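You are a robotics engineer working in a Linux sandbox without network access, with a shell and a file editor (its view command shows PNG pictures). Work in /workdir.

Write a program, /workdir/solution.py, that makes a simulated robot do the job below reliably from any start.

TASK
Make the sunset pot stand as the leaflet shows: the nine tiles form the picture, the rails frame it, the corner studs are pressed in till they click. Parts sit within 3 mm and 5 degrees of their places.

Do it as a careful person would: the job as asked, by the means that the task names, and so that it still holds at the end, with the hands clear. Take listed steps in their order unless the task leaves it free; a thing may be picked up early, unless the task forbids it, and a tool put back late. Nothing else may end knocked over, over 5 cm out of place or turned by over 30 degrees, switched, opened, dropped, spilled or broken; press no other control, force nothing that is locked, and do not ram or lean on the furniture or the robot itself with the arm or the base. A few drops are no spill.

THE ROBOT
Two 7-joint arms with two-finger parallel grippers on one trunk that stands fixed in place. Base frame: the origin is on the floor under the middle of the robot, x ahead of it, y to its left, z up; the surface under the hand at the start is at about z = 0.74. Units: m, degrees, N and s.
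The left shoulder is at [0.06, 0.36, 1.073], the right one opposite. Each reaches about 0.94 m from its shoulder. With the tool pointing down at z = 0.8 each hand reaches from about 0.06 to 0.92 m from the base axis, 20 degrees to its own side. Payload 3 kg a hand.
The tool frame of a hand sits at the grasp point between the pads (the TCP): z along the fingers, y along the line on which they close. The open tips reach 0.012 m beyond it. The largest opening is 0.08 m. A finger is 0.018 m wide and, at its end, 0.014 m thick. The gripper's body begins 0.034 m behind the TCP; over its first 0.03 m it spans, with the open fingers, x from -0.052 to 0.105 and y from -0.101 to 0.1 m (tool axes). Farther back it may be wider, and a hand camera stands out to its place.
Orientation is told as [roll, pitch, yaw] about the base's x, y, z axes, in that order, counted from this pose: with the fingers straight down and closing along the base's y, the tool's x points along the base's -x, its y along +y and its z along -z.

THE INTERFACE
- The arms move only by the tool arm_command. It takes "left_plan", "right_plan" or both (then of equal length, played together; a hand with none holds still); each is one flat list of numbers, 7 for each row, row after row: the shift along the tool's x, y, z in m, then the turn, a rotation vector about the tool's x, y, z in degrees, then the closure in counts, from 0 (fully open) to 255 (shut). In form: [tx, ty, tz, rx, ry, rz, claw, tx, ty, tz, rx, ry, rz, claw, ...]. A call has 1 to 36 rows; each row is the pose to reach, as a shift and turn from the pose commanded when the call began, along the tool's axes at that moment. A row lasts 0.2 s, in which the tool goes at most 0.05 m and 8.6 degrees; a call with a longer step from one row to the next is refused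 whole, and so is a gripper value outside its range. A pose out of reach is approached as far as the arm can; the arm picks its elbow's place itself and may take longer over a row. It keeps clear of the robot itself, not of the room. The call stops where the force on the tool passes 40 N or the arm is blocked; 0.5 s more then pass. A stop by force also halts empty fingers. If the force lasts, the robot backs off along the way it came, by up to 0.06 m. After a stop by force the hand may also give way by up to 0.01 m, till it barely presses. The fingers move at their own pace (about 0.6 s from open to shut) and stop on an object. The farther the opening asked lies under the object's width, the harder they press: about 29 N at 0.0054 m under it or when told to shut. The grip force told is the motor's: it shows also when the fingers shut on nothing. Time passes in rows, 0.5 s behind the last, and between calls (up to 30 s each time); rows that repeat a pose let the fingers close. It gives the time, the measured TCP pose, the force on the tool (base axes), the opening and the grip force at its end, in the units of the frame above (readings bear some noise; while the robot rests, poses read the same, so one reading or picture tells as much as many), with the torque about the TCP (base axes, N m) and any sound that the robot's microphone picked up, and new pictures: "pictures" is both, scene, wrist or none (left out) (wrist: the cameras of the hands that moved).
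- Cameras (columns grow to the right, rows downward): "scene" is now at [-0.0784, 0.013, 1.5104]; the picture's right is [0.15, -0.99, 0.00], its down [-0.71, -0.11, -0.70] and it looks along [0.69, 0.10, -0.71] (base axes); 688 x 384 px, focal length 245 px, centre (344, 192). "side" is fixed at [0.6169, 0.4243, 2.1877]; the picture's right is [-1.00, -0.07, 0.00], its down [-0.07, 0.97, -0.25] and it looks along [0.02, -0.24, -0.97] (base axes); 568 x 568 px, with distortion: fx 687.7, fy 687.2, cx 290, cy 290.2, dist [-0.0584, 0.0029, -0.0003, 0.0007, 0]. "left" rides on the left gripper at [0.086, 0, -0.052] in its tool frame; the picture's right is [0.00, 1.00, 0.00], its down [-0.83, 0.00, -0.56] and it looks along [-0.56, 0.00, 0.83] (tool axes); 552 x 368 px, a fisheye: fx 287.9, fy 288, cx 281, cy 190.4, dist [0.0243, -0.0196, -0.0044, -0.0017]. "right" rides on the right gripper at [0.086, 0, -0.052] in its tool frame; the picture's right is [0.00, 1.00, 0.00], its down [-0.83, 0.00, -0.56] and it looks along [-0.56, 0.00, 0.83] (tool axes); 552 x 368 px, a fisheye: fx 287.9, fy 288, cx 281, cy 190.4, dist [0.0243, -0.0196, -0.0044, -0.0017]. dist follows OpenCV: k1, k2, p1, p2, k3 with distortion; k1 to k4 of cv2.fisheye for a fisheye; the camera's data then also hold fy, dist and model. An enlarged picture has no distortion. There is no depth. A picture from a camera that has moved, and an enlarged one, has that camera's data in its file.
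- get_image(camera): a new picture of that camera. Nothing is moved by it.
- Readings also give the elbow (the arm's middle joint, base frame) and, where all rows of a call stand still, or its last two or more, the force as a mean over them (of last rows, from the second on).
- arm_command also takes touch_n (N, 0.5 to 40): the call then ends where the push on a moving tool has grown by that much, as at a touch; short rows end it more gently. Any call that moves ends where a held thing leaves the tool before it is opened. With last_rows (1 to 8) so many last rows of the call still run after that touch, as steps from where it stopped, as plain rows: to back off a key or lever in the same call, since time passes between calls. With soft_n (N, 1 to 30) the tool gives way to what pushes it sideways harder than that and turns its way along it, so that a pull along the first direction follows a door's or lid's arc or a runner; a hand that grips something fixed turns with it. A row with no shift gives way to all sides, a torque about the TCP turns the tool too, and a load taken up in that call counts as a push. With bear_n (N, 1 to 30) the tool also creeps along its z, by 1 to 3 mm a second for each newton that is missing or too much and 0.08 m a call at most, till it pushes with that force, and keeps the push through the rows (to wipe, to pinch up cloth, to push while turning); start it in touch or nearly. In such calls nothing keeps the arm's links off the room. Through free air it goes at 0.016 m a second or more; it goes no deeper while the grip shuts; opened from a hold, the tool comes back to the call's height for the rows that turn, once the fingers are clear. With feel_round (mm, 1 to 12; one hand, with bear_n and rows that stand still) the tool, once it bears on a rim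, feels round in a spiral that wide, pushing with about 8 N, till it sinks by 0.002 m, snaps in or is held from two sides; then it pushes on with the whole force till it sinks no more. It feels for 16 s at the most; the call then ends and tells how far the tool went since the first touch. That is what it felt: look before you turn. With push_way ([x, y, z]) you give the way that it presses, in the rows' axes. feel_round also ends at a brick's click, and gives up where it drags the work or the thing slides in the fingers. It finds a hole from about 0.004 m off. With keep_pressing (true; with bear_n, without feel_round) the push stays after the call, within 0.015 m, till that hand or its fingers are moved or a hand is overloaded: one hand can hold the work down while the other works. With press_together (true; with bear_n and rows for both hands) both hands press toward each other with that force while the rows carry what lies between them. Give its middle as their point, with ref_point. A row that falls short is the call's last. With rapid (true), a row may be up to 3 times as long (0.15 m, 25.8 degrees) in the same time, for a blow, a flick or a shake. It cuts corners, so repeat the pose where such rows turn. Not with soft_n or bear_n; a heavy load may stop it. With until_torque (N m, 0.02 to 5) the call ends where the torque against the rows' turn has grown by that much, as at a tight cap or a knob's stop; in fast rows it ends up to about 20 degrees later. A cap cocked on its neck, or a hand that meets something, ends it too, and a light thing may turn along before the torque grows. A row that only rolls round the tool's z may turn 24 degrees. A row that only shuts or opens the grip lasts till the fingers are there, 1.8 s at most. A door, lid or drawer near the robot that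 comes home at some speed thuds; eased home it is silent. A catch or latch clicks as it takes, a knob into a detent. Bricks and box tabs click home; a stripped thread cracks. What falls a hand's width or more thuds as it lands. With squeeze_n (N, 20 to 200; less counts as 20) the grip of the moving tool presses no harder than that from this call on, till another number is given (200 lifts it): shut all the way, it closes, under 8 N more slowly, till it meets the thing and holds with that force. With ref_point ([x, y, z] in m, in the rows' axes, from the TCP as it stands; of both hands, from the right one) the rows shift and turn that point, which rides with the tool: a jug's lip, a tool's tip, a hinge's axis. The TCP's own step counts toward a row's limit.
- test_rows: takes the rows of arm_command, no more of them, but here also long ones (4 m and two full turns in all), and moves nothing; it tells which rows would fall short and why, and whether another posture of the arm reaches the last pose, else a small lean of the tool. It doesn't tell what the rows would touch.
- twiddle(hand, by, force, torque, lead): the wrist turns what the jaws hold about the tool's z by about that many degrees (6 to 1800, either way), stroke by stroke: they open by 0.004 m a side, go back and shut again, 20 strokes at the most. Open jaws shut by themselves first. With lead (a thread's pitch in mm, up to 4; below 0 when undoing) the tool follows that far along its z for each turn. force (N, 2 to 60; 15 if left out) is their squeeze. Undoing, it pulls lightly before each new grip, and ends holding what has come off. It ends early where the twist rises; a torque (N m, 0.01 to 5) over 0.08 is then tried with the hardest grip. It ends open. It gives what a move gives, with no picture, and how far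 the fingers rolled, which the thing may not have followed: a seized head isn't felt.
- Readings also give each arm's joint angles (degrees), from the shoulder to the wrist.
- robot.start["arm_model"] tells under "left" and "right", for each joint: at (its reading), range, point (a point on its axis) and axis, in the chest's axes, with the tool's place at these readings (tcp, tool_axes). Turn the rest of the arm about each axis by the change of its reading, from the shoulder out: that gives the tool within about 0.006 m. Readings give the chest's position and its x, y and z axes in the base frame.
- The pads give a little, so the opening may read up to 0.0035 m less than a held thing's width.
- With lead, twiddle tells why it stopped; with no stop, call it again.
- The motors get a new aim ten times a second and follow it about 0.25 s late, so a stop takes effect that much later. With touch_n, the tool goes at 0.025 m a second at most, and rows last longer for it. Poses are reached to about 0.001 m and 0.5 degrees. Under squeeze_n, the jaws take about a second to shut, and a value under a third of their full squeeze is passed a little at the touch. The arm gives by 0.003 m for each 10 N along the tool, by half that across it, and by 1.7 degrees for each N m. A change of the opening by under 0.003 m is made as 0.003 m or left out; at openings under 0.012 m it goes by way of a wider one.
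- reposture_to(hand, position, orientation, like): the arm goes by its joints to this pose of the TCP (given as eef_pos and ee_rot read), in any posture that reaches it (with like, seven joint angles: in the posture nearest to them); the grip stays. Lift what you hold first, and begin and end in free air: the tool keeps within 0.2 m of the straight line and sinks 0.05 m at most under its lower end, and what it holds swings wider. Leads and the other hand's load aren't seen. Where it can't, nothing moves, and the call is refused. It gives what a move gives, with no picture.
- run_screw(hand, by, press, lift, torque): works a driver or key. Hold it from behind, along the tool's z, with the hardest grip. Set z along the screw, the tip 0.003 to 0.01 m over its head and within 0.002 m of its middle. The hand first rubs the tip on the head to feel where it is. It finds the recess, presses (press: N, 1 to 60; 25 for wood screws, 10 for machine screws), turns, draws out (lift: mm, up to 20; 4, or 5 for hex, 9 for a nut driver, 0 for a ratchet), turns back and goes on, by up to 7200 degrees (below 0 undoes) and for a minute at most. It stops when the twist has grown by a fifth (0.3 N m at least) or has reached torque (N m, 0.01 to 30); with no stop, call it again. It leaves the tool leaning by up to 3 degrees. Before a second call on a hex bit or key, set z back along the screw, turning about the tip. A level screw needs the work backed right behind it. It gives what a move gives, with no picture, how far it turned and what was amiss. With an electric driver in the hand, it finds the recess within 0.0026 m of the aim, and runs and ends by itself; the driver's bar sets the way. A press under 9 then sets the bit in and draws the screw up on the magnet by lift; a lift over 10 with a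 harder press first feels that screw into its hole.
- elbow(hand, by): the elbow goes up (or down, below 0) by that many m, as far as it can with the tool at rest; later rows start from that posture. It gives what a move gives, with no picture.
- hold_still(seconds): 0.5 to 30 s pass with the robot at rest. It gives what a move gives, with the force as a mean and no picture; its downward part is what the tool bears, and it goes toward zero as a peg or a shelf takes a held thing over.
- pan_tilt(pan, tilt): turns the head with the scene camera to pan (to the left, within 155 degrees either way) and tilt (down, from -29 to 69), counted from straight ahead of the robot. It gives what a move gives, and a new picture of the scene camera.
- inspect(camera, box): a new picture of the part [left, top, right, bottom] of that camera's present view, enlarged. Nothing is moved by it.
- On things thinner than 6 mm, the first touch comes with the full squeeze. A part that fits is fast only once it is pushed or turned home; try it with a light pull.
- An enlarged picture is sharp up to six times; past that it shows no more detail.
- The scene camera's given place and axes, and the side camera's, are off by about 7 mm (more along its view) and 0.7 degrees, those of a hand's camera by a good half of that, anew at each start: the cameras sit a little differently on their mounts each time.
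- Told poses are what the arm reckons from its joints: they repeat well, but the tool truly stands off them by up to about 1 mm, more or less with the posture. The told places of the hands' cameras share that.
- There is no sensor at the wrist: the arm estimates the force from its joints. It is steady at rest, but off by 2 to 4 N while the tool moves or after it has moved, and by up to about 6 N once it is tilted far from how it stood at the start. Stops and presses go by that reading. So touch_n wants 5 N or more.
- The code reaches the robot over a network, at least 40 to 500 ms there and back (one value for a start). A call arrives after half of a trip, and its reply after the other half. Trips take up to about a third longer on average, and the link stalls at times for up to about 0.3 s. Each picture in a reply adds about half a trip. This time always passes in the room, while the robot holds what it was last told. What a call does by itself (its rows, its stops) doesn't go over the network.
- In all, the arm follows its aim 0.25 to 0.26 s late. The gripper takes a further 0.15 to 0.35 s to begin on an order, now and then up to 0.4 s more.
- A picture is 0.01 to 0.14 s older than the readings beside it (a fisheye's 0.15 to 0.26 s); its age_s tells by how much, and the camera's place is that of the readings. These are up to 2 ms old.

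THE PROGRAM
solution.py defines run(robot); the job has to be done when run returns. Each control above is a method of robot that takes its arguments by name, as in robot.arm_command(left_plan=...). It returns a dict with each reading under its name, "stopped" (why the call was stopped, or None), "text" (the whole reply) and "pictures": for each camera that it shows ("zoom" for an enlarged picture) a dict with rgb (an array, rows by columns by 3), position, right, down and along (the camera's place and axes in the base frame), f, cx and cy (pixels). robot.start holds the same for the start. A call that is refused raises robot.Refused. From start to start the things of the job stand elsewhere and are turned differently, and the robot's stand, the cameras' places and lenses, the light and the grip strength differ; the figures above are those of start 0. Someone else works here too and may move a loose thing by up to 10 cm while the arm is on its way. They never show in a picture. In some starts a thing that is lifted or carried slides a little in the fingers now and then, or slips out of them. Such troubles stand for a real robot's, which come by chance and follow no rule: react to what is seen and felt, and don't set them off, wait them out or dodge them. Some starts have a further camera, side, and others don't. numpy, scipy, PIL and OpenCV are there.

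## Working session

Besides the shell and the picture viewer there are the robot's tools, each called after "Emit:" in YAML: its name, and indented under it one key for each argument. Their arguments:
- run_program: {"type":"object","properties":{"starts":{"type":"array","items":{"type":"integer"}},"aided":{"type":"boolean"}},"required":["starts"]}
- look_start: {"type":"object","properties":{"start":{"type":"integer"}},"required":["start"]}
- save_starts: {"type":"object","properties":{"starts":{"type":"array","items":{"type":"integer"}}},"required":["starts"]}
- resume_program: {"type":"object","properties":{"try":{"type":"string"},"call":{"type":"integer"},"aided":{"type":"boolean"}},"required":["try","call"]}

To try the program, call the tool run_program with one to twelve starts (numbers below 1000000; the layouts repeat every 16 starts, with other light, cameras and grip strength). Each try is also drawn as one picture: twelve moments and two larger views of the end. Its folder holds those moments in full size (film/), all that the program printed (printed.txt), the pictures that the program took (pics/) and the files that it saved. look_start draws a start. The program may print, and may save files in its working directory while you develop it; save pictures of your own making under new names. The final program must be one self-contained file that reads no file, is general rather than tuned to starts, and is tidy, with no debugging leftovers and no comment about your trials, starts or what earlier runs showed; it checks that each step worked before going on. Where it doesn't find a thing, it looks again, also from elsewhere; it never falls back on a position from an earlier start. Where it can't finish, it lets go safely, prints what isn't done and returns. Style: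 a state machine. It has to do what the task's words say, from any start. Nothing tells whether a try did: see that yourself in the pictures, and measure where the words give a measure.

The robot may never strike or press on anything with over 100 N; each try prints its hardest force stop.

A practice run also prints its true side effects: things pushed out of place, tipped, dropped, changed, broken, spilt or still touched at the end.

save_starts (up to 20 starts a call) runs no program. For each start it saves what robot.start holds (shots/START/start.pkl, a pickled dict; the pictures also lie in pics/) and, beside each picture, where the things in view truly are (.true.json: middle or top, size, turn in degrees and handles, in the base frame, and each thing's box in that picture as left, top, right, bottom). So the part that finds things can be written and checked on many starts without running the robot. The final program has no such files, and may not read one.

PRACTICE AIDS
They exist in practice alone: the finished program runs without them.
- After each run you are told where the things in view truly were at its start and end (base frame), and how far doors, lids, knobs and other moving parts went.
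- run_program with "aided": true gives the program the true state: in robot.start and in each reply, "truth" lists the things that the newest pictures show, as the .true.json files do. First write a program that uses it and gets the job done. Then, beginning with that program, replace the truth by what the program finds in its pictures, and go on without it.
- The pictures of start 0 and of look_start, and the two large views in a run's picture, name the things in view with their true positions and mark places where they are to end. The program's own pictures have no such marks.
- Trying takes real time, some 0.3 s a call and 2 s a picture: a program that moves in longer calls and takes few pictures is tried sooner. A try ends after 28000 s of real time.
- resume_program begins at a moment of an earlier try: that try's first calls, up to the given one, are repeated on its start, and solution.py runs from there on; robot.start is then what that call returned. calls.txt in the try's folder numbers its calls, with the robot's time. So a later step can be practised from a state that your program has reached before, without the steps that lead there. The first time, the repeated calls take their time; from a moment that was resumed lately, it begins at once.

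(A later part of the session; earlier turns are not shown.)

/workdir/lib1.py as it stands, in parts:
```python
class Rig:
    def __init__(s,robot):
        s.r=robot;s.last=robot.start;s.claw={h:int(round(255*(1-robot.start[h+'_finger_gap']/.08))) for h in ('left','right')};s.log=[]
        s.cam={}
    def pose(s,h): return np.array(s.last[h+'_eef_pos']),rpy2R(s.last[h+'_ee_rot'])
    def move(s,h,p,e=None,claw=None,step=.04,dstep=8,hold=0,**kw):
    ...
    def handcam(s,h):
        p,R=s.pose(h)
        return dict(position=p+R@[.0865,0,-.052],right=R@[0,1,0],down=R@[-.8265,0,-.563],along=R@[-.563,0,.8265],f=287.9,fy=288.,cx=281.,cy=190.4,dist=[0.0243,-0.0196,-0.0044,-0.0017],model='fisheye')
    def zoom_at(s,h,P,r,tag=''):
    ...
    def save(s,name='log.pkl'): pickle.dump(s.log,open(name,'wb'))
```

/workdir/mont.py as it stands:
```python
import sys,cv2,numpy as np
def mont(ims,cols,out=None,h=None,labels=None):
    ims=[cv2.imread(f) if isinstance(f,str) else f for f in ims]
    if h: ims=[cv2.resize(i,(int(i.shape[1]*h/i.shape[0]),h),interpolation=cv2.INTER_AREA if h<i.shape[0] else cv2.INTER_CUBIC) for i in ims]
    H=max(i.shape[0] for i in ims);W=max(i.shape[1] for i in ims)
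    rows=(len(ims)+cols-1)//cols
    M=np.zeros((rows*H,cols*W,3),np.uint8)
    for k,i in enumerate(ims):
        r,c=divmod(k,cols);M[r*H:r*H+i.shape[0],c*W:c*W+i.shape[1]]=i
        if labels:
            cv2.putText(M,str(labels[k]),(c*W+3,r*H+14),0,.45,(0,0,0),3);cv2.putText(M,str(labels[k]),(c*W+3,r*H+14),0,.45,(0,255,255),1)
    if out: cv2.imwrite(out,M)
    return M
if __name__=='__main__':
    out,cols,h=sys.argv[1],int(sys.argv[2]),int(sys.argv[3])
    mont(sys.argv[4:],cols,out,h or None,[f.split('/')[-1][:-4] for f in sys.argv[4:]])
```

```bash
cd /workdir; mkdir -p src; cat > src/10_geometry.py <<'E'

# --------------------------------------------------------------------------
# Rigid poses (4 x 4 matrices) and boxes
# --------------------------------------------------------------------------

def rigid(shift=(0, 0, 0), turn=(0, 0, 0)):
    """The pose with this origin, turned by a rotation vector in degrees."""
    pose = np.eye(4)
    pose[:3, :3] = cv2.Rodrigues(np.radians(np.asarray(turn, float)))[0]
    pose[:3, 3] = shift
    return pose


def level(x, y, z, yaw=0.0):
    return rigid((x, y, z), (0, 0, yaw))


def from_axes(origin, x, y, z):
    u, _, vt = np.linalg.svd(np.array([x, y, z], float).T)
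    pose = rigid(origin)
    pose[:3, :3] = u @ vt
    return pose


def inverse(pose):
    out = np.eye(4)
    out[:3, :3] = pose[:3, :3].T
    out[:3, 3] = -pose[:3, :3].T @ pose[:3, 3]
    return out


def to_world(pose, points):
    return np.asarray(points, float) @ pose[:3, :3].T + pose[:3, 3]


def to_local(pose, points):
    return (np.asarray(points, float) - pose[:3, 3]) @ pose[:3, :3]


def shifted(pose, shift):
    out = pose.copy()
    out[:3, 3] += shift
    return out


def raised(pose, height):
    return shifted(pose, (0, 0, height))


def nudged(pose, shift, turn):
    """The pose shifted, and turned about its own origin, in world axes."""
    out = shifted(pose, shift)
    out[:3, :3] = rigid(turn=turn)[:3, :3] @ pose[:3, :3]
    return out


def turn_of(pose):
    return Rotation.from_matrix(pose[:3, :3]).as_rotvec(degrees=True)


def yaw_of(pose):
    return np.degrees(np.arctan2(pose[1, 0], pose[0, 0]))


def tilt_of(pose):
    return np.degrees(np.arccos(np.clip(pose[2, 2], -1, 1)))


def wrap(angle, period=360.0):
    return (angle + period / 2) % period - period / 2


def unit(vector):
    return vector / (norm(vector, axis=-1, keepdims=True) + 1e-12)


def apart(a, b):
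    """Distance and angle between two poses."""
    return norm(a[:3, 3] - b[:3, 3]), norm(turn_of(inverse(a) @ b))


def between(a, b, share):
    pose = a @ rigid(turn=share * turn_of(inverse(a) @ b))
    pose[:3, 3] = a[:3, 3] + share * (b[:3, 3] - a[:3, 3])
    return pose


class Box:
    def __init__(self, pose, half):
        self.pose, self.half = pose, np.asarray(half, float)

    @staticmethod
    def spanning(x, y, z):
        low, high = np.sort([x, y, z]).T
        return Box(rigid((low + high) / 2), (high - low) / 2)

    def at(self, pose):
        return Box(pose @ self.pose, self.half)

    def grown(self, by):
        return Box(self.pose, self.half + by)

    def corners(self):
        return to_world(self.pose, np.array(list(product((-1, 1), repeat=3))) * self.half)

    def edges(self):
        corners = self.corners()
        return [(corners[i], corners[i | bit]) for i in range(8) for bit in (1, 2, 4) if not i & bit]

    def surface(self, spacing):
        """Points spread over the faces."""
        ticks = [np.linspace(-1, 1, int(np.ceil(2 * h / spacing)) + 1) for h in self.half]
        grid = np.array(list(product(*ticks)))
        return to_world(self.pose, grid[abs(grid).max(1) == 1] * self.half)

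    def distance(self, points):
        """Signed distance of points from the box."""
        out = abs(to_local(self.pose, points)) - self.half
        return norm(np.maximum(out, 0), axis=-1) + np.minimum(out.max(-1), 0)

    def hides(self, eye, points):
        """Which of the points lie in or behind the box, seen from the eye."""
        start = to_local(self.pose, eye)
        ray = to_local(self.pose, points) - start + 1e-12
        a, b = (-self.half - start) / ray, (self.half - start) / ray
        enter, leave = np.minimum(a, b).max(-1), np.maximum(a, b).min(-1)
        return (enter < leave) & (enter < 1) & (leave > 0)


def hidden(boxes, eye, points):
    out = np.zeros(len(points), bool)
    for box in boxes:
        out |= box.hides(eye, points)
    return out


def clearance(boxes, points):
    return min((box.distance(points).min() for box in boxes), default=1.0)
E
cat > head.py <<'E'
from itertools import product
import cv2, pickle, glob, json
import numpy as np
from numpy.linalg import norm
from scipy.optimize import least_squares, linear_sum_assignment
from scipy.spatial.transform import Rotation
np.set_printoptions(precision=3,suppress=True,linewidth=180)
E
cat > cal0.py <<'E'
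exec(open('head.py').read());exec(open('src/10_geometry.py').read())
from mont import mont
class View:
    def __init__(s,p):
        s.rgb=p['rgb'];s.img=cv2.GaussianBlur(p['rgb'].astype(np.float32),(0,0),.7)
        s.told=from_axes(p['position'],p['right'],p['down'],p['along']);s.pose=s.told;s.f=p['f'];s.c=np.array([p['cx'],p['cy']])-.5
    def project(s,P,pose=None):
        q=to_local(s.pose if pose is None else pose,P);return q[...,:2]/q[...,2:]*s.f+s.c
    def sample(s,uv):
        uv=uv.astype(np.float32);return cv2.remap(s.img,uv[...,0],uv[...,1],cv2.INTER_LINEAR,borderMode=cv2.BORDER_REPLICATE)
def find(v,P,D,reach,thr=4):
    uv=v.project(P);t=unit(v.project(P+1e-4*D)-uv);n=t[:,::-1]*[1,-1]
    s=np.arange(-reach-1.5,reach+1.6,.5)
    pr=np.mean([v.sample(uv[:,None]+k*t[:,None]+s[None,:,None]*n[:,None]) for k in(-2,-1,0,1,2)],0)
    g=norm(pr[:,2:]-pr[:,:-2],axis=2);s=s[2:-2]
    a,b,c=g[:,:-2],g[:,1:-1],g[:,2:]
    sc=np.where((b>=a)&(b>c)&(b>thr),np.sqrt(b)*np.exp(-(s/reach)**2),0)
    k=sc.argmax(1);i=np.arange(len(k))
    off=s[k]+.25*(a-c)[i,k]/np.minimum((a-2*b+c)[i,k],-1e-6)
    H,W=v.img.shape[:2]
    ok=(sc[i,k]>0)&(uv>4).all(1)&(uv<[W-5,H-5]).all(1)
    return uv+off[:,None]*n,n,ok,b[i,k]
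def sq(h,z,n=24):
    t=(np.arange(n)+.5)/n*2-1;P=[];D=[]
    for k in range(4):
        R=level(0,0,0,90*k);P.append(to_world(R,np.c_[np.full(n,h),t*h*.97,np.full(n,z)]));D.append(np.tile(R[:3,1],(n,1)))
    return np.vstack(P),np.vstack(D)
def model(g):
    o,i,p,H,zr,zg=g*1e-3   # platform top at z=0
    L=[sq(o,zr),sq(i,zr),sq(p,0),sq(o,-H),sq(i,-zg),sq(p,-zg)]
    B=[Box.spanning((-o,o),(-o,o),(-H,-zg)),Box.spanning((-p,p),(-p,p),(-H,0))]+[Box.spanning((i,o),(-o,o),(-H,zr)).at(level(0,0,0,90*k)) for k in range(4)]
    return np.vstack([l[0] for l in L]),np.vstack([l[1] for l in L]),B
def tool(st,h): return rigid(st[h+'_eef_pos'],Rotation.from_euler('xyz',st[h+'_ee_rot'],degrees=True).as_rotvec(degrees=True))@np.diag([-1.,1,-1,1])
G0=np.array([102.5,96,78.5,14,0,6.])
def calib(D,h,by,freeg=True,G0=G0):
    L=[l for l in pickle.load(open(D+'/log.pkl','rb')) if l['tag']=='base' and l['hand']==h]
    V=[View(l['pic']) for l in L];g=G0.copy();B=level(.795,by,.764)
    occ=[[Box.spanning((-.012,.012),(s*.037,s*.07),(-.04,.015)).at(tool(l['state'],h)) for s in(1,-1)] for l in L]
    x=np.zeros((len(V),6))
    for it,reach in enumerate([16,10,6,3,3,2,2]):
        P,Dd,bx=model(g);M=[]
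        for v,oc in zip(V,occ):
            vis=~hidden([b.at(B).grown(-2e-4) for b in bx]+oc,v.pose[:3,3],to_world(B,P))
            if it<2:
                hull=cv2.convexHull(v.project(to_world(B,Box.spanning((-.1025,.1025),(-.1025,.1025),(-.014,0)).corners())).astype(np.float32))
                vis&=np.array([cv2.pointPolygonTest(hull,tuple(u),True)<.5 for u in v.project(to_world(B,P))])
            q,n,ok,st=find(v,to_world(B,P),Dd,reach,15 if it<2 else 4);M.append((q,n,ok&vis))
        fg=freeg and it>2
        def res(y):
            Pw=to_world(B,model(y[-6:] if fg else g)[0])
            return np.concatenate([((v.project(Pw[ok],v.told@rigid(y[6*k:6*k+3]*1e-3,y[6*k+3:6*k+6]))-q[ok])*n[ok]).sum(1) for k,(v,(q,n,ok)) in enumerate(zip(V,M))])
        def full(y):
            r=res(y);c=reach/6;r=np.sign(r)*c*np.sqrt(np.log1p((r/c)**2));X=y[:-6].reshape(-1,6)
            return np.r_[r,((X-X.mean(0))*[1,1,1,5,5,5]).ravel()*.5,(y[-6:]-G0)*.01]
        y=least_squares(full,np.r_[x.ravel(),g],max_nfev=15).x;x=y[:-6].reshape(-1,6);g=y[-6:] if fg else g
        for v,a in zip(V,x): v.pose=v.told@rigid(a[:3]*1e-3,a[3:])
    r=res(y);print(D,h,'g',g,'mad',np.median(abs(r)).round(3),len(r))
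    return V,x,g,B,M,L
if __name__=='__main__':
  for D,by in (('runs/006_start0',.05),('runs/006_start1',.15),('runs/006_start2',-.05),('runs/006_start35',.05)):
    for h in ('left','right'):
        V,x,g,B,M,L=calib(D,h,by)
        if D[-1]=='0':print(np.c_[x,[(v.pose[:3,3]-v.told[:3,3])*1e3 for v in V]].round(2))
  ims=[]
  for v,(q,n,ok) in zip(V,M):
    im=cv2.resize(v.rgb[...,::-1],None,fx=1.5,fy=1.5)
    for u in v.project(to_world(B,model(g)[0]))[ok]: cv2.circle(im,tuple(((u+.5)*1.5).astype(int)),1,(255,0,0),-1)
    ims.append(im)
  mont(ims[:2],2,'v/m.png')
E
time python3 cal0.py
```

```text
runs/006_start0 left g [100.826  94.336  77.714   2.313   0.263   6.   ] mad 0.164 1218
[[ 3.74  3.14 -5.   -0.44  0.27 -0.51 -0.25  3.73  5.91]
 [ 0.87  2.71  2.73 -0.11  0.02 -0.46  1.52 -3.56 -0.74]
 [ 1.91  4.18  5.09 -0.25 -0.08 -0.28 -3.61 -5.52 -1.87]
 [-1.89  1.55  1.82 -0.06  0.12 -0.76  1.6  -2.58  0.27]
 [-0.04  2.45 -0.62 -0.33  0.15 -0.79  1.1   1.26  1.89]]
runs/006_start0 right g [102.318  95.702  78.22    4.063  -0.231   6.   ] mad 0.121 1024
[[-3.88  4.73 -1.4  -0.03  0.46 -0.12  3.13 -3.88  3.81]
 [-1.92  3.57 -5.46  0.51  0.67 -0.26  1.86 -0.43  6.52]
 [-4.48 -0.54 -4.85  0.6   0.4  -0.1   5.28  1.42  3.74]
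 [ 0.88  2.28  0.87  0.15  0.7  -0.29  1.59  1.49  1.41]
 [-2.8   4.69 -0.43 -0.07  0.69  0.11  0.19 -4.59  3.  ]]
runs/006_start1 left g [101.764  95.212  78.431  11.343   0.086   3.916] mad 0.211 1527
runs/006_start1 right g [102.01   95.515  78.505  10.898  -0.039   4.066] mad 0.299 1390
runs/006_start2 left g [100.429  93.772  77.188  14.959   0.179   3.54 ] mad 0.321 1513
runs/006_start2 right g [99.262 92.908 76.029 11.706 -0.119  3.987] mad 0.201 1498
runs/006_start35 left g [100.801  94.147  77.555  12.512   0.608   5.813] mad 0.295 1245
runs/006_start35 right g [101.715  95.372  78.183  10.774   0.124   3.863] mad 0.312 1478
real	0m37.759s
user	1m9.571s
sys	0m0.120s
```

View /workdir/v/m.png

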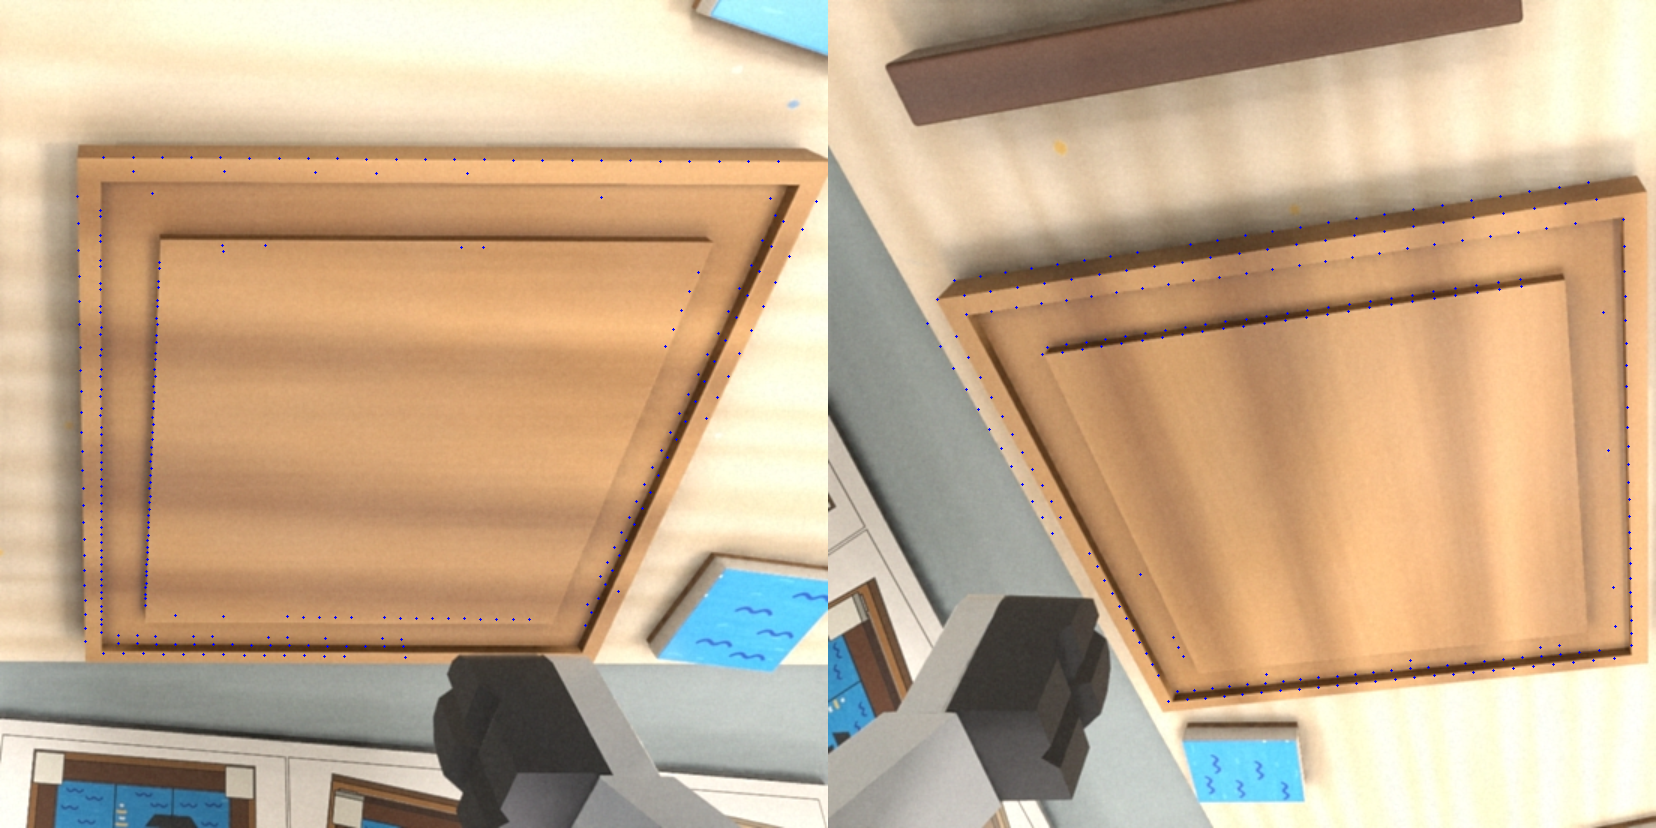

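```bash
cd /workdir; cat > src/20_fitting.py <<'E'


# --------------------------------------------------------------------------
# Fitting known shapes to the edges in enlarged pictures
# --------------------------------------------------------------------------

class Shape:
    """A solid made of boxes, with sample points along its edges."""

    def __init__(self, boxes, spacing, edges=None):
        self.boxes = boxes
        points, directions = [], []
        for a, b in edges or [edge for box in boxes for edge in box.edges()]:
            count = max(2, round(norm(b - a) / spacing))
            points += [a + (k + 0.5) / count * (b - a) for k in range(count)]
            directions += [unit(b - a)] * count
        self.points, self.directions = np.array(points), np.array(directions)
        self.corners = np.vstack([box.corners() for box in boxes])

    def at(self, pose):
        return [box.at(pose) for box in self.boxes]

    @cached_property
    def skin(self):
        return np.vstack([box.surface(0.007) for box in self.boxes])


class View:
    """A picture without distortion, its camera's pose, and what blocks its sight."""

    def __init__(self, picture, mount=np.eye(4), blockers=()):
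        self.rgb = picture["rgb"]
        self.image = cv2.GaussianBlur(self.rgb.astype(np.float32), (0, 0), 0.7)
        self.told = from_axes(*(picture[key] for key in ("position", "right", "down", "along")))
        self.pose = self.told @ mount
        self.f = picture["f"]
        self.centre = np.array([picture["cx"], picture["cy"]]) - 0.5
        self.size = np.array(self.rgb.shape[1::-1])
        self.blockers = list(blockers)

    @property
    def eye(self):
        return self.pose[:3, 3]

    def project(self, points):
        local = to_local(self.pose, points)
        return local[..., :2] / np.maximum(local[..., 2:], 1e-4) * self.f + self.centre

    def on_level(self, pixels, z):
        """Where the rays through these pixels meet the height z."""
        flat = (np.asarray(pixels, float) - self.centre) / self.f
        rays = np.concatenate([flat, np.ones_like(flat[..., :1])], -1) @ self.pose[:3, :3].T
        return self.eye + rays * (z - self.eye[2]) / rays[..., 2:]

    def holds(self, pixels, margin=4):
        return ((pixels > margin) & (pixels < self.size - 1 - margin)).all(-1)

    def sample(self, pixels, image=None):
        pixels = np.asarray(pixels, np.float32)
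        return cv2.remap(self.image if image is None else image, pixels[..., 0], pixels[..., 1],
                         cv2.INTER_LINEAR, borderMode=cv2.BORDER_REPLICATE)


def freedom(xy=0.0, yaw=0.0, z=0.0, tilt=0.0):
    """How far a pose may be off (m, degrees): one row of shift and turn per direction."""
    rows = np.diag([xy, xy, z, tilt, tilt, yaw])
    return rows[rows.any(1)]


class EdgeScan:
    """The contrast across the visible edges of a shape in one view, by pixel offset."""
    STEP = 0.5

    def __init__(self, view, shape, pose, free, others, reach=None):
        points = to_world(pose, shape.points)
        blockers = [box.grown(-0.0004) for box in shape.at(pose)] + list(others) + view.blockers
        seen = view.holds(view.project(points)) & ~hidden(blockers, view.eye, points)
        self.count = seen.sum()
        if not self.count:
            return
        points = points[seen]
        self.pixels = view.project(points)
        along = unit(view.project(points + 1e-4 * shape.directions[seen] @ pose[:3, :3].T) - self.pixels)
        across = along[:, ::-1] * (1, -1)
        moves = free[:, None, :3] + np.cross(np.radians(free[:, None, 3:]), points - pose[:3, 3])
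        self.slope = ((view.project(points + 0.01 * moves) - self.pixels) * across).sum(-1).T / 0.01
        reach = reach or min(np.ceil(3 * norm(self.slope, axis=1).max()) + 3, 150)
        offsets = np.arange(-reach - self.STEP, reach + 1.5 * self.STEP, self.STEP)
        line = self.pixels[:, None] + offsets[:, None] * across[:, None]
        strips = [view.sample(line + k * along[:, None]) for k in (-2.4, -1.2, 0, 1.2, 2.4)]
        colour = np.mean(strips, 0)
        self.offsets = offsets[1:-1]
        self.contrast = norm(colour[:, 2:] - colour[:, :-2], axis=2)
        self.askew = norm(strips[-1] + strips[-2] - strips[0] - strips[1], axis=2)[:, 1:-1] / 7.2
        low = np.roll(self.contrast, 1, 1), np.roll(self.contrast, -1, 1)
        crest = (self.contrast >= low[0]) & (self.contrast > low[1])
        crest[:, [0, -1]] = False
        strength = np.maximum(self.contrast - 1.5 * self.askew - 1.0, 0)
        self.merit = crest * strength / (strength + 8)
        bend = np.minimum(low[0] - 2 * self.contrast + low[1], -1e-6)
        self.crests = self.offsets + 0.5 * self.STEP * (low[0] - low[1]) / bend

    def nearest(self, width):
        """Offset and merit of the best crest near each sample."""
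        best = (self.merit * np.exp(-0.5 * (self.offsets / width) ** 2)).argmax(1)
        rows = np.arange(self.count)
        return np.clip(self.crests[rows, best], -99, 99), self.merit[rows, best]

    def support(self, steps, width):
        """The summed merit that the edges would meet after each of these steps."""
        spread = width / self.STEP
        field = np.zeros_like(self.merit)
        for k in range(-int(2 * spread), int(2 * spread) + 1):
            np.maximum(field, np.roll(self.merit, k, 1) * np.float32(np.exp(-0.5 * (k / spread) ** 2)), out=field)
        field[:, [0, -1]] = 0
        index = np.rint((steps @ self.slope.T - self.offsets[0]) / self.STEP).astype(int)
        return field[np.arange(self.count), np.clip(index, 0, len(self.offsets) - 1)].sum(1)


@dataclass
class Fit:
    pose: np.ndarray
    share: float = 0.0   # of the visible edge samples, those that lie on an edge of the picture
    merit: float = 0.0   # the same, weighted by the edges' contrast
    count: int = 0       # visible edge samples


def scan_views(views, *arguments):
    return [scan for scan in (EdgeScan(view, *arguments) for view in views) if scan.count]


def search_step(scans, size):
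    """The step within the freedom that lays most edges on contrast, by a narrowing random search."""
    random = np.random.default_rng(0)
    steps = np.vstack([np.zeros(size), random.normal(size=(2500, size))])
    scale = np.maximum(np.sqrt(np.mean(np.vstack([scan.slope for scan in scans]) ** 2, 0)), 1e-6)
    width = np.clip(0.25 * scale.max(), 1.5, 6)
    for width in np.geomspace(width, 0.8, 6):
        score = sum(scan.support(steps, width) for scan in scans) * (1 - 0.008 * (steps ** 2).sum(1))
        best = steps[np.argsort(-score)[:30]]
        jitter = random.normal(size=(900, size)) * np.minimum(0.6 * width / scale, 0.5)
        steps = np.vstack([best, np.repeat(best, 30, 0) + jitter])
    return best[0]


def fit_shape(views, shape, pose, free, others=(), search=True):
    """The pose near the given one at which the shape's edges meet those in the views."""
    gone = np.zeros(len(free))
    for width in [None] * search + [2.0, 1.5, 1.0, 1.0]:
        scans = scan_views(views, shape, pose, free, others, width and 2 * width + 1)
        if sum(scan.count for scan in scans) < 10:
            return Fit(pose)
        if width is None:
            step = search_step(scans, len(free))
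        else:
            offset, merit = np.hstack([scan.nearest(width) for scan in scans])
            slope = np.vstack([scan.slope for scan in scans])
            step = np.zeros(len(free))
            for _ in range(4):
                weight = 2 * merit / (1 + ((offset - slope @ step) / (0.6 * width)) ** 2)
                step = np.linalg.solve(slope.T * weight @ slope + np.eye(len(free)), slope.T * weight @ offset - gone)
        gone += step
        pose = nudged(pose, *np.split(step @ free, 2))
    met = abs(offset - slope @ step) < 1.0
    return Fit(pose, np.mean(met & (merit > 0.2)), np.mean(met * merit), len(met))
E
sed -i 's/^from itertools import product/from itertools import product\nfrom dataclasses import dataclass, field\nfrom functools import cached_property\nimport os; os.environ["OPENBLAS_NUM_THREADS"]="1"/' head.py
cat > cal1.py <<'E'
for f in ('head.py','src/10_geometry.py','src/20_fitting.py'): exec(open(f).read())
from mont import mont
import cal0
from cal0 import tool,model,find
def ring(h,z):
    c=[np.array([a*h,b*h,z]) for a,b in((1,1),(-1,1),(-1,-1),(1,-1))];return list(zip(c,c[1:]+c[:1]))
def shape(g):
    o,i,p,H,zr,zg=g*1e-3
    return Shape(model(g)[2],.008,ring(o,zr)+ring(i,zr)+ring(p,0)+ring(o,-H)+ring(i,-zg)+ring(p,-zg))
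G=np.array([102.,95.5,78.5,14,0,4])
if __name__=='__main__':
  for D,by in (('runs/006_start0',.05),('runs/006_start1',.15),('runs/006_start2',-.05),('runs/006_start35',.05)):
    for h in ('left','right'):
        L=[l for l in pickle.load(open(D+'/log.pkl','rb')) if l['tag']=='base' and l['hand']==h]
        V=[View(l['pic'],blockers=[Box.spanning((-.014,.014),(s*.035,s*.07),(-.04,.017)).at(tool(l['state'],h)) for s in(1,-1)]) for l in L]
        B=level(.795,by,.764)
        F=[fit_shape([v],shape(G),B,freedom(.005,.5,.004,.5)) for v in V]
        g=G.copy()
        for v,f in zip(V,F): v.pose=B@inverse(f.pose)@v.told
        x=np.array([np.r_[(inverse(v.told)@v.pose)[:3,3]*1e3,turn_of(inverse(v.told)@v.pose)] for v in V])
        for reach in (3,2,1.5):
            P,Dd,bx=model(g);M=[]
            for v in V:
                vis=~hidden([b.at(B).grown(-2e-4) for b in bx]+v.blockers,v.eye,to_world(B,P))
                v.img=v.image
                q,n,ok,st=find(v,to_world(B,P),Dd,reach,4);M.append((q,n,ok&vis))
            def res(y):
                Pw=to_world(B,model(y[-6:])[0]);r=[]
                for k,(v,(q,n,ok)) in enumerate(zip(V,M)):
                    v.pose=v.told@rigid(y[6*k:6*k+3]*1e-3,y[6*k+3:6*k+6]);r.append(((v.project(Pw[ok])-q[ok])*n[ok]).sum(1))
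                return np.concatenate(r)
            def full(y):
                r=res(y);c=reach/4;return np.r_[np.sign(r)*c*np.sqrt(np.log1p((r/c)**2)),(y[-4]-78.5)*100]
            y=least_squares(full,np.r_[x.ravel(),g],max_nfev=10).x;x=y[:-6].reshape(-1,6);g=y[-6:];r=res(y)
        # hand-eye with scale
        C=[inverse(v.pose)@B for v in V]
        def he(y):
            X=rigid(y[:3]*1e-3,y[3:6]);Bb=nudged(B,y[6:9]*1e-3,(0,0,y[9]));r=[]
            for v,c in zip(V,C):
                c=c.copy();c[:3,3]*=1+y[10]/100;E=v.told@X@c
                r.append(np.r_[(E[:3,3]-Bb[:3,3])*1e3,turn_of(E@inverse(Bb))*5])
            return np.ravel(r)
        o=least_squares(he,np.zeros(11))
        print(D[-3:],h,np.round([f.share for f in F],2),'g',g.round(2),'mad',np.median(abs(r)).round(2));print('    X',o.x[:6].round(2),'B',o.x[6:10].round(2),'scale%',o.x[10].round(2),'rms',np.sqrt((o.fun.reshape(-1,6)**2).mean(0)).round(2))
E
time python3 cal1.py
```

```text
rt0 left [0.95 0.9  0.94 0.88 0.98] g [101.74  95.3   78.5   11.86  -0.04   3.99] mad 0.08
    X [ 0.38  4.41 -1.95 -0.08  0.14 -0.63] B [-5.59  0.9   2.26  0.07] scale% 0.54 rms [0.25 0.49 0.41 0.27 0.56 0.75]
rt0 right [0.97 0.93 0.94 0.94 0.99] g [101.72  95.28  78.5   11.85  -0.08   3.97] mad 0.1
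    X [-0.56  1.33  1.41  0.13  0.83 -0.22] B [-6.29 -1.09  3.06  0.18] scale% 0.75 rms [0.49 0.29 0.16 0.23 0.64 0.59]
rt1 left [0.93 0.86 0.91 0.87 0.98] g [101.75  95.28  78.5   11.9   -0.07   3.98] mad 0.1
    X [-0.61  0.13 -3.5   0.07  0.   -0.25] B [-5.1  -0.96 -0.65 -0.06] scale% 1.29 rms [0.09 0.37 0.16 0.34 0.31 0.54]
rt1 right [0.94 0.87 0.84 0.87 0.96] g [101.69  95.27  78.5   12.    -0.15   4.  ] mad 0.15
    X [-1.03 -0.1  -4.41  0.25 -0.08  0.76] B [-4.67  0.06  1.21 -0.2 ] scale% 1.09 rms [0.15 0.23 0.42 0.42 0.48 0.33]
rt2 left [0.94 0.86 0.9  0.73 0.97] g [101.76  95.26  78.5   11.99  -0.14   4.01] mad 0.17
    X [  2.6    3.65 -10.36   0.21   0.09  -0.09] B [-4.14  0.19 -0.28  0.12] scale% 1.37 rms [0.17 0.19 0.27 0.3  0.34 0.27]
rt2 right [0.95 0.92 0.93 0.93 0.98] g [101.69  95.29  78.5   11.93  -0.09   3.98] mad 0.1
    X [ 0.28 -5.07  0.72 -0.1  -0.1  -0.09] B [-4.25 -0.16 -0.51 -0.18] scale% 1.39 rms [0.02 0.08 0.11 0.19 0.27 0.21]
t35 left [0.94 0.81 0.88 0.82 0.95] g [101.74  95.24  78.5   11.83  -0.09   3.98] mad 0.15
    X [-1.04 -3.62 -1.67 -0.07  0.23 -0.16] B [-5.46  1.18 -0.22  0.05] scale% 1.19 rms [0.26 0.36 0.42 0.62 0.89 0.88]
t35 right [0.98 0.92 0.94 0.89 0.99] g [101.69  95.32  78.5   11.94  -0.11   4.01] mad 0.11
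    X [-1.79  2.32 -3.74  0.07  0.27 -0.45] B [-5.43  0.87  1.49  0.06] scale% 1.07 rms [0.05 0.05 0.14 0.38 0.41 0.45]
real	0m10.858s
user	0m10.708s
sys	0m0.160s
```

```bash
cd /workdir
cat > cal2.py <<'E'
exec(open('cal1.py').read().split("if __name__")[0])
G=np.array([103.,96.5,79.5,12,0,4]);out=[]
for D,by in (('runs/006_start0',.05),('runs/006_start1',.15),('runs/006_start2',-.05),('runs/006_start35',.05)):
    for h in ('left','right'):
        A=pickle.load(open(D+'/log.pkl','rb'))
        L=[l for l in A if l['tag']=='base' and l['hand']==h]
        V=[View(l['pic'],blockers=[Box.spanning((-.014,.014),(s*.035,s*.07),(-.04,.017)).at(tool(l['state'],h)) for s in(1,-1)]) for l in L]
        B=level(.79,by,.764)
        F=[fit_shape([v],shape(G),B,freedom(.005,.5,.004,.5)) for v in V]
        C=[inverse(v.pose)@f.pose for v,f in zip(V,F)]
        def he(y):
            X=rigid(y[:3]*1e-3,y[3:6]);Bb=nudged(B,y[6:9]*1e-3,(0,0,y[9]));r=[]
            for v,c in zip(V,C):
                E=v.told@X@c
                r.append(np.r_[(E[:3,3]-Bb[:3,3])*1e3,turn_of(E@inverse(Bb))*3])
            return np.r_[np.ravel(r),y[8]*.6]
        o=least_squares(he,np.zeros(10))
        N=[inverse(tool(l['state'],h))@v.told for l,v in zip(L,V)]
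        print(D[-3:],h,'X',o.x[:6].round(2),'B',o.x[6:10].round(2),'rms',np.sqrt((o.fun[:-1].reshape(-1,6)**2).mean(0)).round(2),np.mean([n[:3,3] for n in N],0)*1e3,np.mean([n[:3,2] for n in N],0).round(4)*10)
        X=rigid(o.x[:3]*1e-3,o.x[3:6])
        for l in A:
            if l['tag']=='fing' and l['hand']==h: out.append((l['pic'],X,l['state'][h+'_finger_gap']))
pickle.dump(out,open('fing.pkl','wb'))
NOM=from_axes([.0865,0,-.052],[0,1,0],[-.8265,0,-.563],[-.563,0,.8265])
ims=[]
for p,X,gap in out[0:2]+out[14:16]:
    v=View(p);v.pose=NOM@X;k=2
    im=cv2.resize(v.rgb[...,::-1],None,fx=k,fy=k,interpolation=cv2.INTER_CUBIC)
    for s in (1,-1):
        for u in v.project(Shape([Box.spanning((-.009,.009),(s*gap/2,s*(gap/2+.0104)),(-.006,.012))],.002).points): cv2.circle(im,tuple(((u+.5)*k).astype(int)),1,(0,0,255),-1)
    ims.append(im[330:830])
mont(ims,2,'v/m.png')
E
python3 cal2.py
```

```text
rt0 left X [ 0.45  3.44 -1.77 -0.09  0.09 -0.57] B [-0.33  0.1   0.05 -0.01] rms [0.23 0.44 0.51 0.21 0.35 0.45] [ 86.817  -0.29  -51.904] [-5.629  0.003  8.265]
rt0 right X [-0.37 -0.03  2.41  0.12  0.77 -0.18] B [-0.82 -0.6   0.35  0.12] rms [0.5  0.29 0.23 0.19 0.39 0.35] [ 87.415  -0.11  -52.635] [-5.623 -0.003  8.269]
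rt1 left X [-0.6   0.43 -3.93  0.06 -0.   -0.24] B [-0.16 -0.92 -0.1  -0.07] rms [0.11 0.39 0.11 0.21 0.2  0.33] [ 87.024  -0.379 -51.795] [-5.625 -0.002  8.268]
rt1 right X [-1.04 -0.71 -4.14  0.21 -0.05  0.68] B [ 0.33  0.29  0.17 -0.12] rms [0.17 0.23 0.36 0.23 0.3  0.18] [ 87.383  -0.106 -52.782] [-5.62  -0.002  8.271]
rt2 left X [  2.61   3.69 -10.48   0.18   0.09  -0.06] B [0.76 0.34 0.04 0.09] rms [0.16 0.24 0.22 0.22 0.26 0.17] [ 86.092  -0.584 -50.909] [-5.629 -0.001  8.265]
rt2 right X [ 0.27 -4.8   0.51 -0.1  -0.1  -0.09] B [ 0.69 -0.25 -0.02 -0.18] rms [0.04 0.09 0.15 0.1  0.19 0.13] [ 87.073   0.014 -52.724] [-5.626 -0.001  8.267]
t35 left X [-0.79 -3.6  -2.07 -0.1   0.13  0.01] B [-0.76  1.   -0.07 -0.15] rms [0.23 0.26 0.38 0.41 0.57 0.5 ] [ 86.857  -0.453 -51.795] [-5.626  0.002  8.267]
t35 right X [-1.75  1.63 -3.23  0.05  0.26 -0.44] B [-0.26  1.1   0.21  0.05] rms [0.1  0.06 0.13 0.23 0.28 0.27] [ 87.265  -0.201 -52.798] [-5.623  0.001  8.27 ]
```

View /workdir/v/m.png

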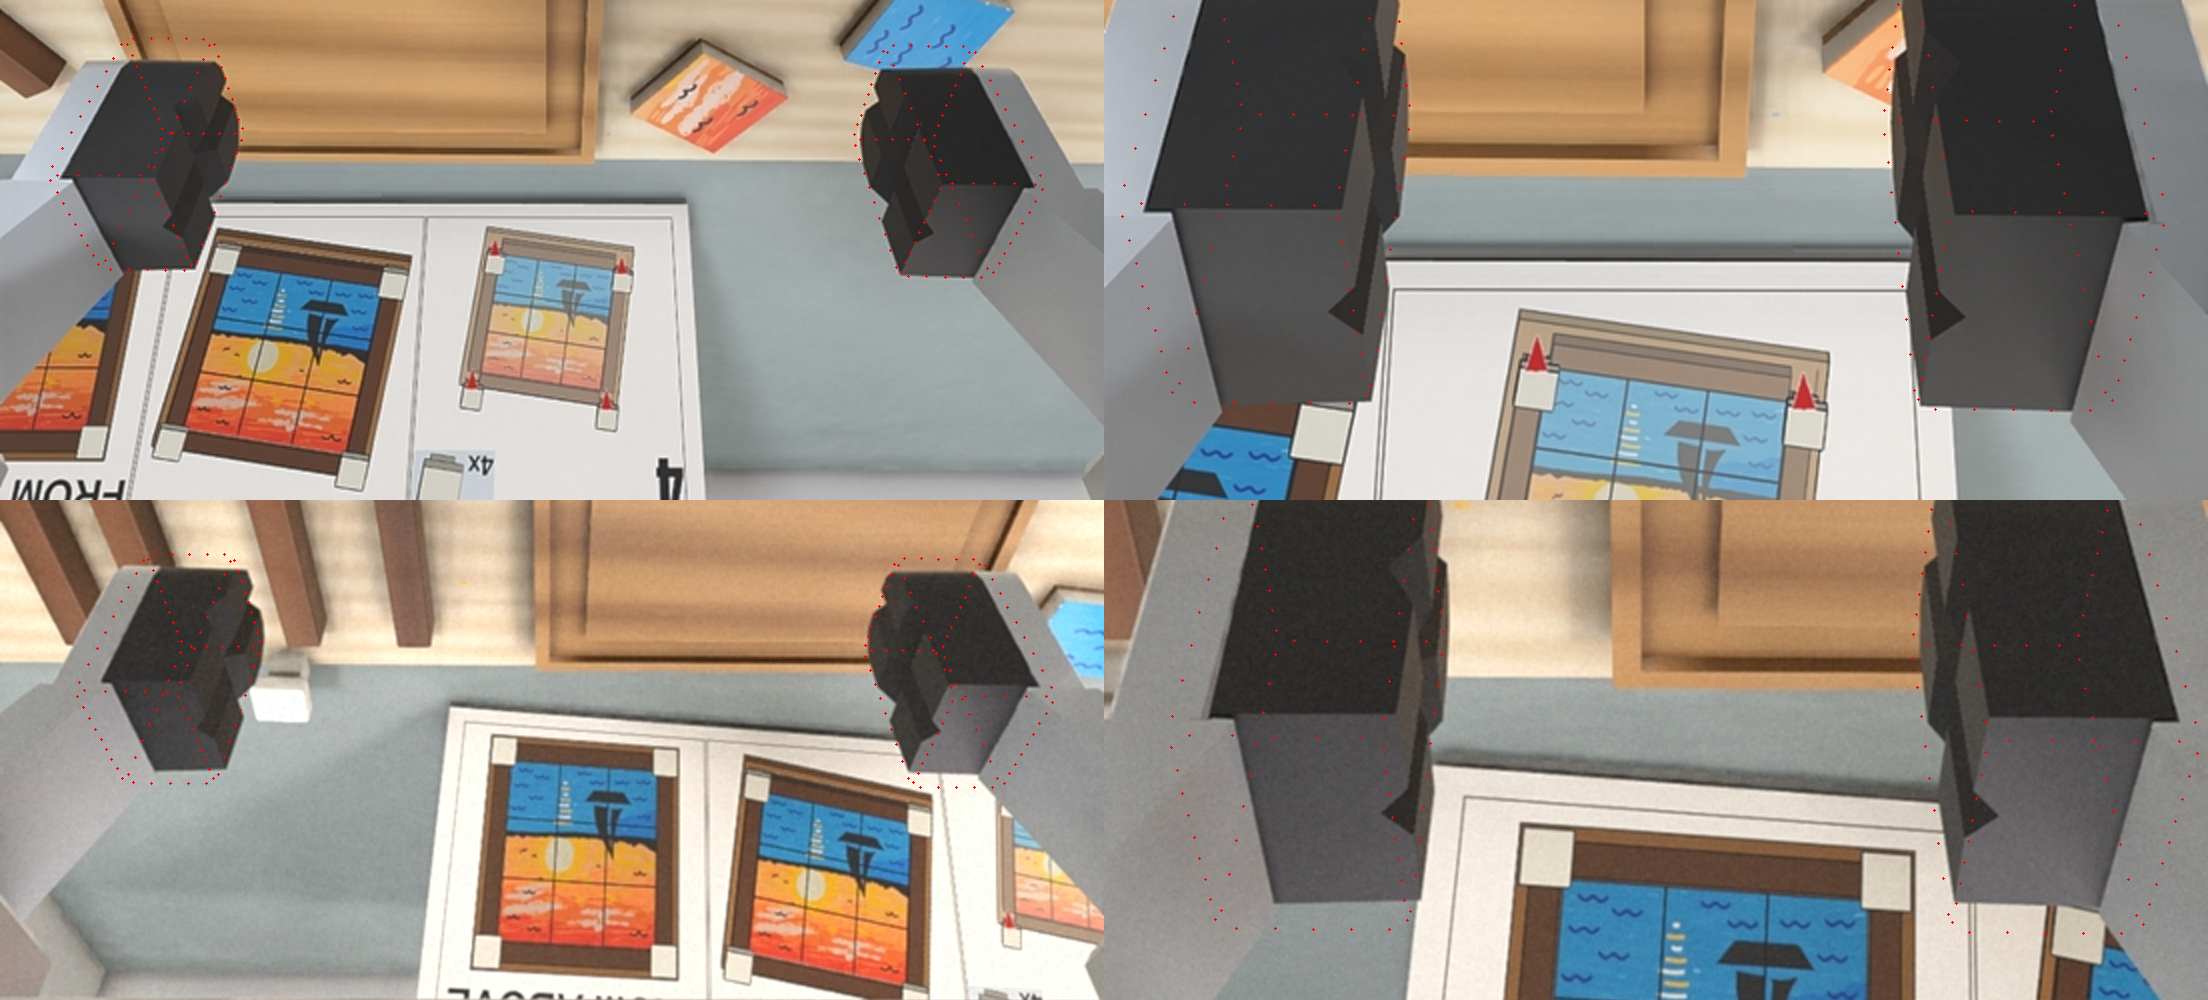

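```bash
cd /workdir; cat > cal3.py <<'E'
exec(open('cal1.py').read().split("if __name__")[0])
G=np.array([103.,96.5,79.5,12,0,4]);out=[]
NOM=from_axes([.0865,0,-.052],[0,1,0],[-.8268,0,-.5625],[-.5625,0,.8268])
for D,by in (('runs/006_start0',.05),('runs/006_start1',.15),('runs/006_start2',-.05),('runs/006_start35',.05)):
    for h in ('left','right'):
        A=pickle.load(open(D+'/log.pkl','rb'))
        L=[l for l in A if l['tag']=='base' and l['hand']==h]
        V=[View(l['pic'],blockers=[Box.spanning((-.014,.014),(s*.035,s*.07),(-.04,.017)).at(tool(l['state'],h)) for s in(1,-1)]) for l in L]
        B=level(.79,by,.764)
        F=[fit_shape([v],shape(G),B,freedom(.005,.5,.004,.5)) for v in V]
        C=[inverse(v.pose)@f.pose for v,f in zip(V,F)]
        if D[-1]=='0':print(np.array([(inverse(tool(l['state'],h))@v.told)[:3,3]*1e3 for l,v in zip(L,V)]).round(1).tolist())
        for mode in (0,1):
            T=[v.told.copy() for v in V]
            if mode:
                for t,l in zip(T,L): t[:3,3]=l['state'][h+'_eef_pos']+t[:3,:3]@NOM[:3,:3].T@NOM[:3,3]
            def he(y):
                X=rigid(y[:3]*1e-3,y[3:6]);Bb=nudged(B,y[6:9]*1e-3,(0,0,y[9]));r=[]
                for t,c in zip(T,C):
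                    E=t@X@c
                    r.append(np.r_[(E[:3,3]-Bb[:3,3])*1e3,turn_of(E@inverse(Bb))*3])
                return np.r_[np.ravel(r),y[8]*.6]
            o=least_squares(he,np.zeros(10))
            print(D[-3:],h,mode,'X',o.x[:6].round(2),'B',o.x[6:10].round(2),'rms',np.sqrt((o.fun[:-1].reshape(-1,6)**2).mean(0)).round(2))
        X=rigid(o.x[:3]*1e-3,o.x[3:6])
        out.append(([(l['pic'],l['state'][h+'_finger_gap']) for l in A if l['tag']=='fing' and l['hand']==h],X))
def fing(g,gap):
    a,b,c,d,e=g*1e-3;E=[]
    for s in(1,-1):
        y=lambda k:s*(gap/2+k)
        E+=[((.0075,y(.002),a),(.0075,y(.010),a)),((.0088,y(b),-.005),(.0088,y(b),.007)),((.0088,y(.002),c),(.0088,y(.009),c)),((-.0088,y(.002),d),(-.0088,y(.008),d)),((.006,y(e),-.006),(-.007,y(e),-.006))]
    return Shape([Box(rigid((0,0,1)),(1e-3,)*3)],.001,[(np.array(p),np.array(q)) for p,q in E])
g=np.array([10.5,10.,-6.2,-6.2,8.6])
for it in range(3):
    M=[];S=[]
    for pics,X in out:
        for p,gap in pics:
            v=View(p);v.pose=NOM@X;v.img=v.image;sh=fing(g,gap)
            f=fit_shape([v],sh,np.eye(4),freedom(.002,0,.002))
            q,n,ok,st=find(v,to_world(f.pose,sh.points),sh.directions,6 if it==0 else 2.5,4);M.append((v,gap,q,n,ok));S.append(f.pose[:3,3]*1e3)
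            if it==2:print(round(gap,4),S[-1].round(2),round(f.share,2),end=' | ' if gap>.07 else '\n')
    def res(y):
        t=y[5:].reshape(-1,3)
        r=np.concatenate([((v.project(fing(y[:5],gap).points+t[k//2]*1e-3)-q)*n).sum(1)[ok]*500/v.f for k,(v,gap,q,n,ok) in enumerate(M)])
        return np.r_[r,t.ravel()*.5]
    o=least_squares(res,np.r_[g,np.zeros(24)],loss='soft_l1',f_scale=.3);g=o.x[:5];print('g',g,np.median(abs(o.fun)))
print(o.x[5:].reshape(-1,3).round(2).tolist())
E
python3 cal3.py
```

```text
[[86.7, -0.3, -52.0], [86.6, -0.5, -52.5], [87.2, -0.6, -51.7], [86.5, 0.3, -51.9], [87.0, -0.4, -51.5]]
rt0 left 0 X [ 0.45  3.44 -1.77 -0.09  0.09 -0.57] B [-0.33  0.1   0.05 -0.01] rms [0.23 0.44 0.51 0.21 0.35 0.45]
rt0 left 1 X [ 0.3   2.89 -1.85 -0.11  0.02 -0.46] B [-0.78 -0.   -0.13 -0.13] rms [0.19 0.33 0.21 0.22 0.36 0.44]
[[87.2, -0.2, -52.1], [87.6, 0.1, -52.6], [87.3, -0.1, -52.6], [87.4, 0.2, -52.9], [87.6, -0.6, -52.8]]
rt0 right 0 X [-0.37 -0.03  2.41  0.12  0.77 -0.18] B [-0.82 -0.6   0.35  0.12] rms [0.5  0.29 0.23 0.19 0.39 0.35]
rt0 right 1 X [-0.45 -0.32  1.39  0.14  0.73 -0.12] B [-0.65 -0.64  0.38  0.05] rms [0.36 0.22 0.25 0.18 0.41 0.35]
rt1 left 0 X [-0.6   0.43 -3.93  0.06 -0.   -0.24] B [-0.16 -0.92 -0.1  -0.07] rms [0.11 0.39 0.11 0.21 0.2  0.33]
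rt1 left 1 X [-1.08 -0.2  -3.92  0.06  0.01 -0.25] B [-0.15 -0.96 -0.27 -0.07] rms [0.14 0.18 0.2  0.21 0.21 0.32]
rt1 right 0 X [-1.04 -0.71 -4.14  0.21 -0.05  0.68] B [ 0.33  0.29  0.17 -0.12] rms [0.17 0.23 0.36 0.23 0.3  0.18]
rt1 right 1 X [-1.66 -1.   -5.39  0.23  0.08  0.54] B [0.02 0.18 0.27 0.07] rms [0.11 0.21 0.18 0.27 0.28 0.18]
rt2 left 0 X [  2.61   3.69 -10.48   0.18   0.09  -0.06] B [0.76 0.34 0.04 0.09] rms [0.16 0.24 0.22 0.22 0.26 0.17]
rt2 left 1 X [ 1.58  3.47 -9.24  0.18  0.26 -0.23] B [ 1.41  0.52 -0.03  0.32] rms [0.12 0.11 0.5  0.22 0.3  0.17]
rt2 right 0 X [ 0.27 -4.8   0.51 -0.1  -0.1  -0.09] B [ 0.69 -0.25 -0.02 -0.18] rms [0.04 0.09 0.15 0.1  0.19 0.13]
rt2 right 1 X [ 0.1  -5.09 -0.34 -0.11 -0.05 -0.15] B [ 0.4  -0.36 -0.23 -0.1 ] rms [0.2  0.15 0.19 0.08 0.21 0.13]
t35 left 0 X [-0.79 -3.6  -2.07 -0.1   0.13  0.01] B [-0.76  1.   -0.07 -0.15] rms [0.23 0.26 0.38 0.41 0.57 0.5 ]
t35 left 1 X [-1.77 -4.05 -1.9  -0.08  0.3  -0.2 ] B [-0.44  1.04 -0.28  0.12] rms [0.23 0.14 0.22 0.35 0.56 0.5 ]
t35 right 0 X [-1.75  1.63 -3.23  0.05  0.26 -0.44] B [-0.26  1.1   0.21  0.05] rms [0.1  0.06 0.13 0.23 0.28 0.27]
t35 right 1 X [-1.87  1.38 -4.58  0.03  0.18 -0.35] B [-0.19  0.65  0.43 -0.07] rms [0.25 0.13 0.23 0.27 0.28 0.28]
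g [10.665  9.53  -5.485 -5.549  8.104] 0.19977961882301878
g [10.668  9.528 -5.482 -5.551  8.103] 0.2017633087831474
0.08 [-0.03 -0.22 -0.  ] 0.98 | 0.0295 [-0.01 -0.17  0.01] 0.96
0.08 [ 0.02  0.11 -0.17] 0.83 | 0.0297 [-0.1   0.09 -0.13] 0.79
0.0801 [-0.33 -0.22  0.78] 0.98 | 0.0299 [-0.19 -0.23  0.7 ] 0.99
0.0801 [-0.23 -0.24  0.97] 0.99 | 0.0295 [-0.39 -0.29  1.11] 0.96
0.08 [-0.51 -0.07  0.63] 0.96 | 0.0298 [-0.49 -0.15  0.63] 0.88
0.08 [-0.17  0.    0.8 ] 0.95 | 0.0296 [-0.03 -0.02  0.73] 0.98
0.08 [-0.08  0.1  -0.5 ] 0.97 | 0.0302 [-0.06  0.05 -0.46] 0.95
0.08 [-0.15  0.12  0.59] 0.97 | 0.0296 [-0.08  0.14  0.57] 0.96
g [10.67   9.529 -5.481 -5.55   8.103] 0.19954996474678335
[[-0.03, -0.19, 0.0], [-0.07, 0.09, -0.15], [-0.3, -0.23, 0.76], [-0.26, -0.26, 1.0], [-0.5, -0.11, 0.64], [-0.14, -0.01, 0.78], [-0.06, 0.07, -0.48], [-0.14, 0.13, 0.59]]
```

```bash
cd /workdir
python3 - <<'E'
s=open('/workdir/e3.py').read()
s=s.split("        B=np.array")[0]+"    finally: g.save()\n"
open('/workdir/e4.py','w').write(s)
E
cat lib0.py lib1.py e4.py > solution.py
```

```text
(no output)
```

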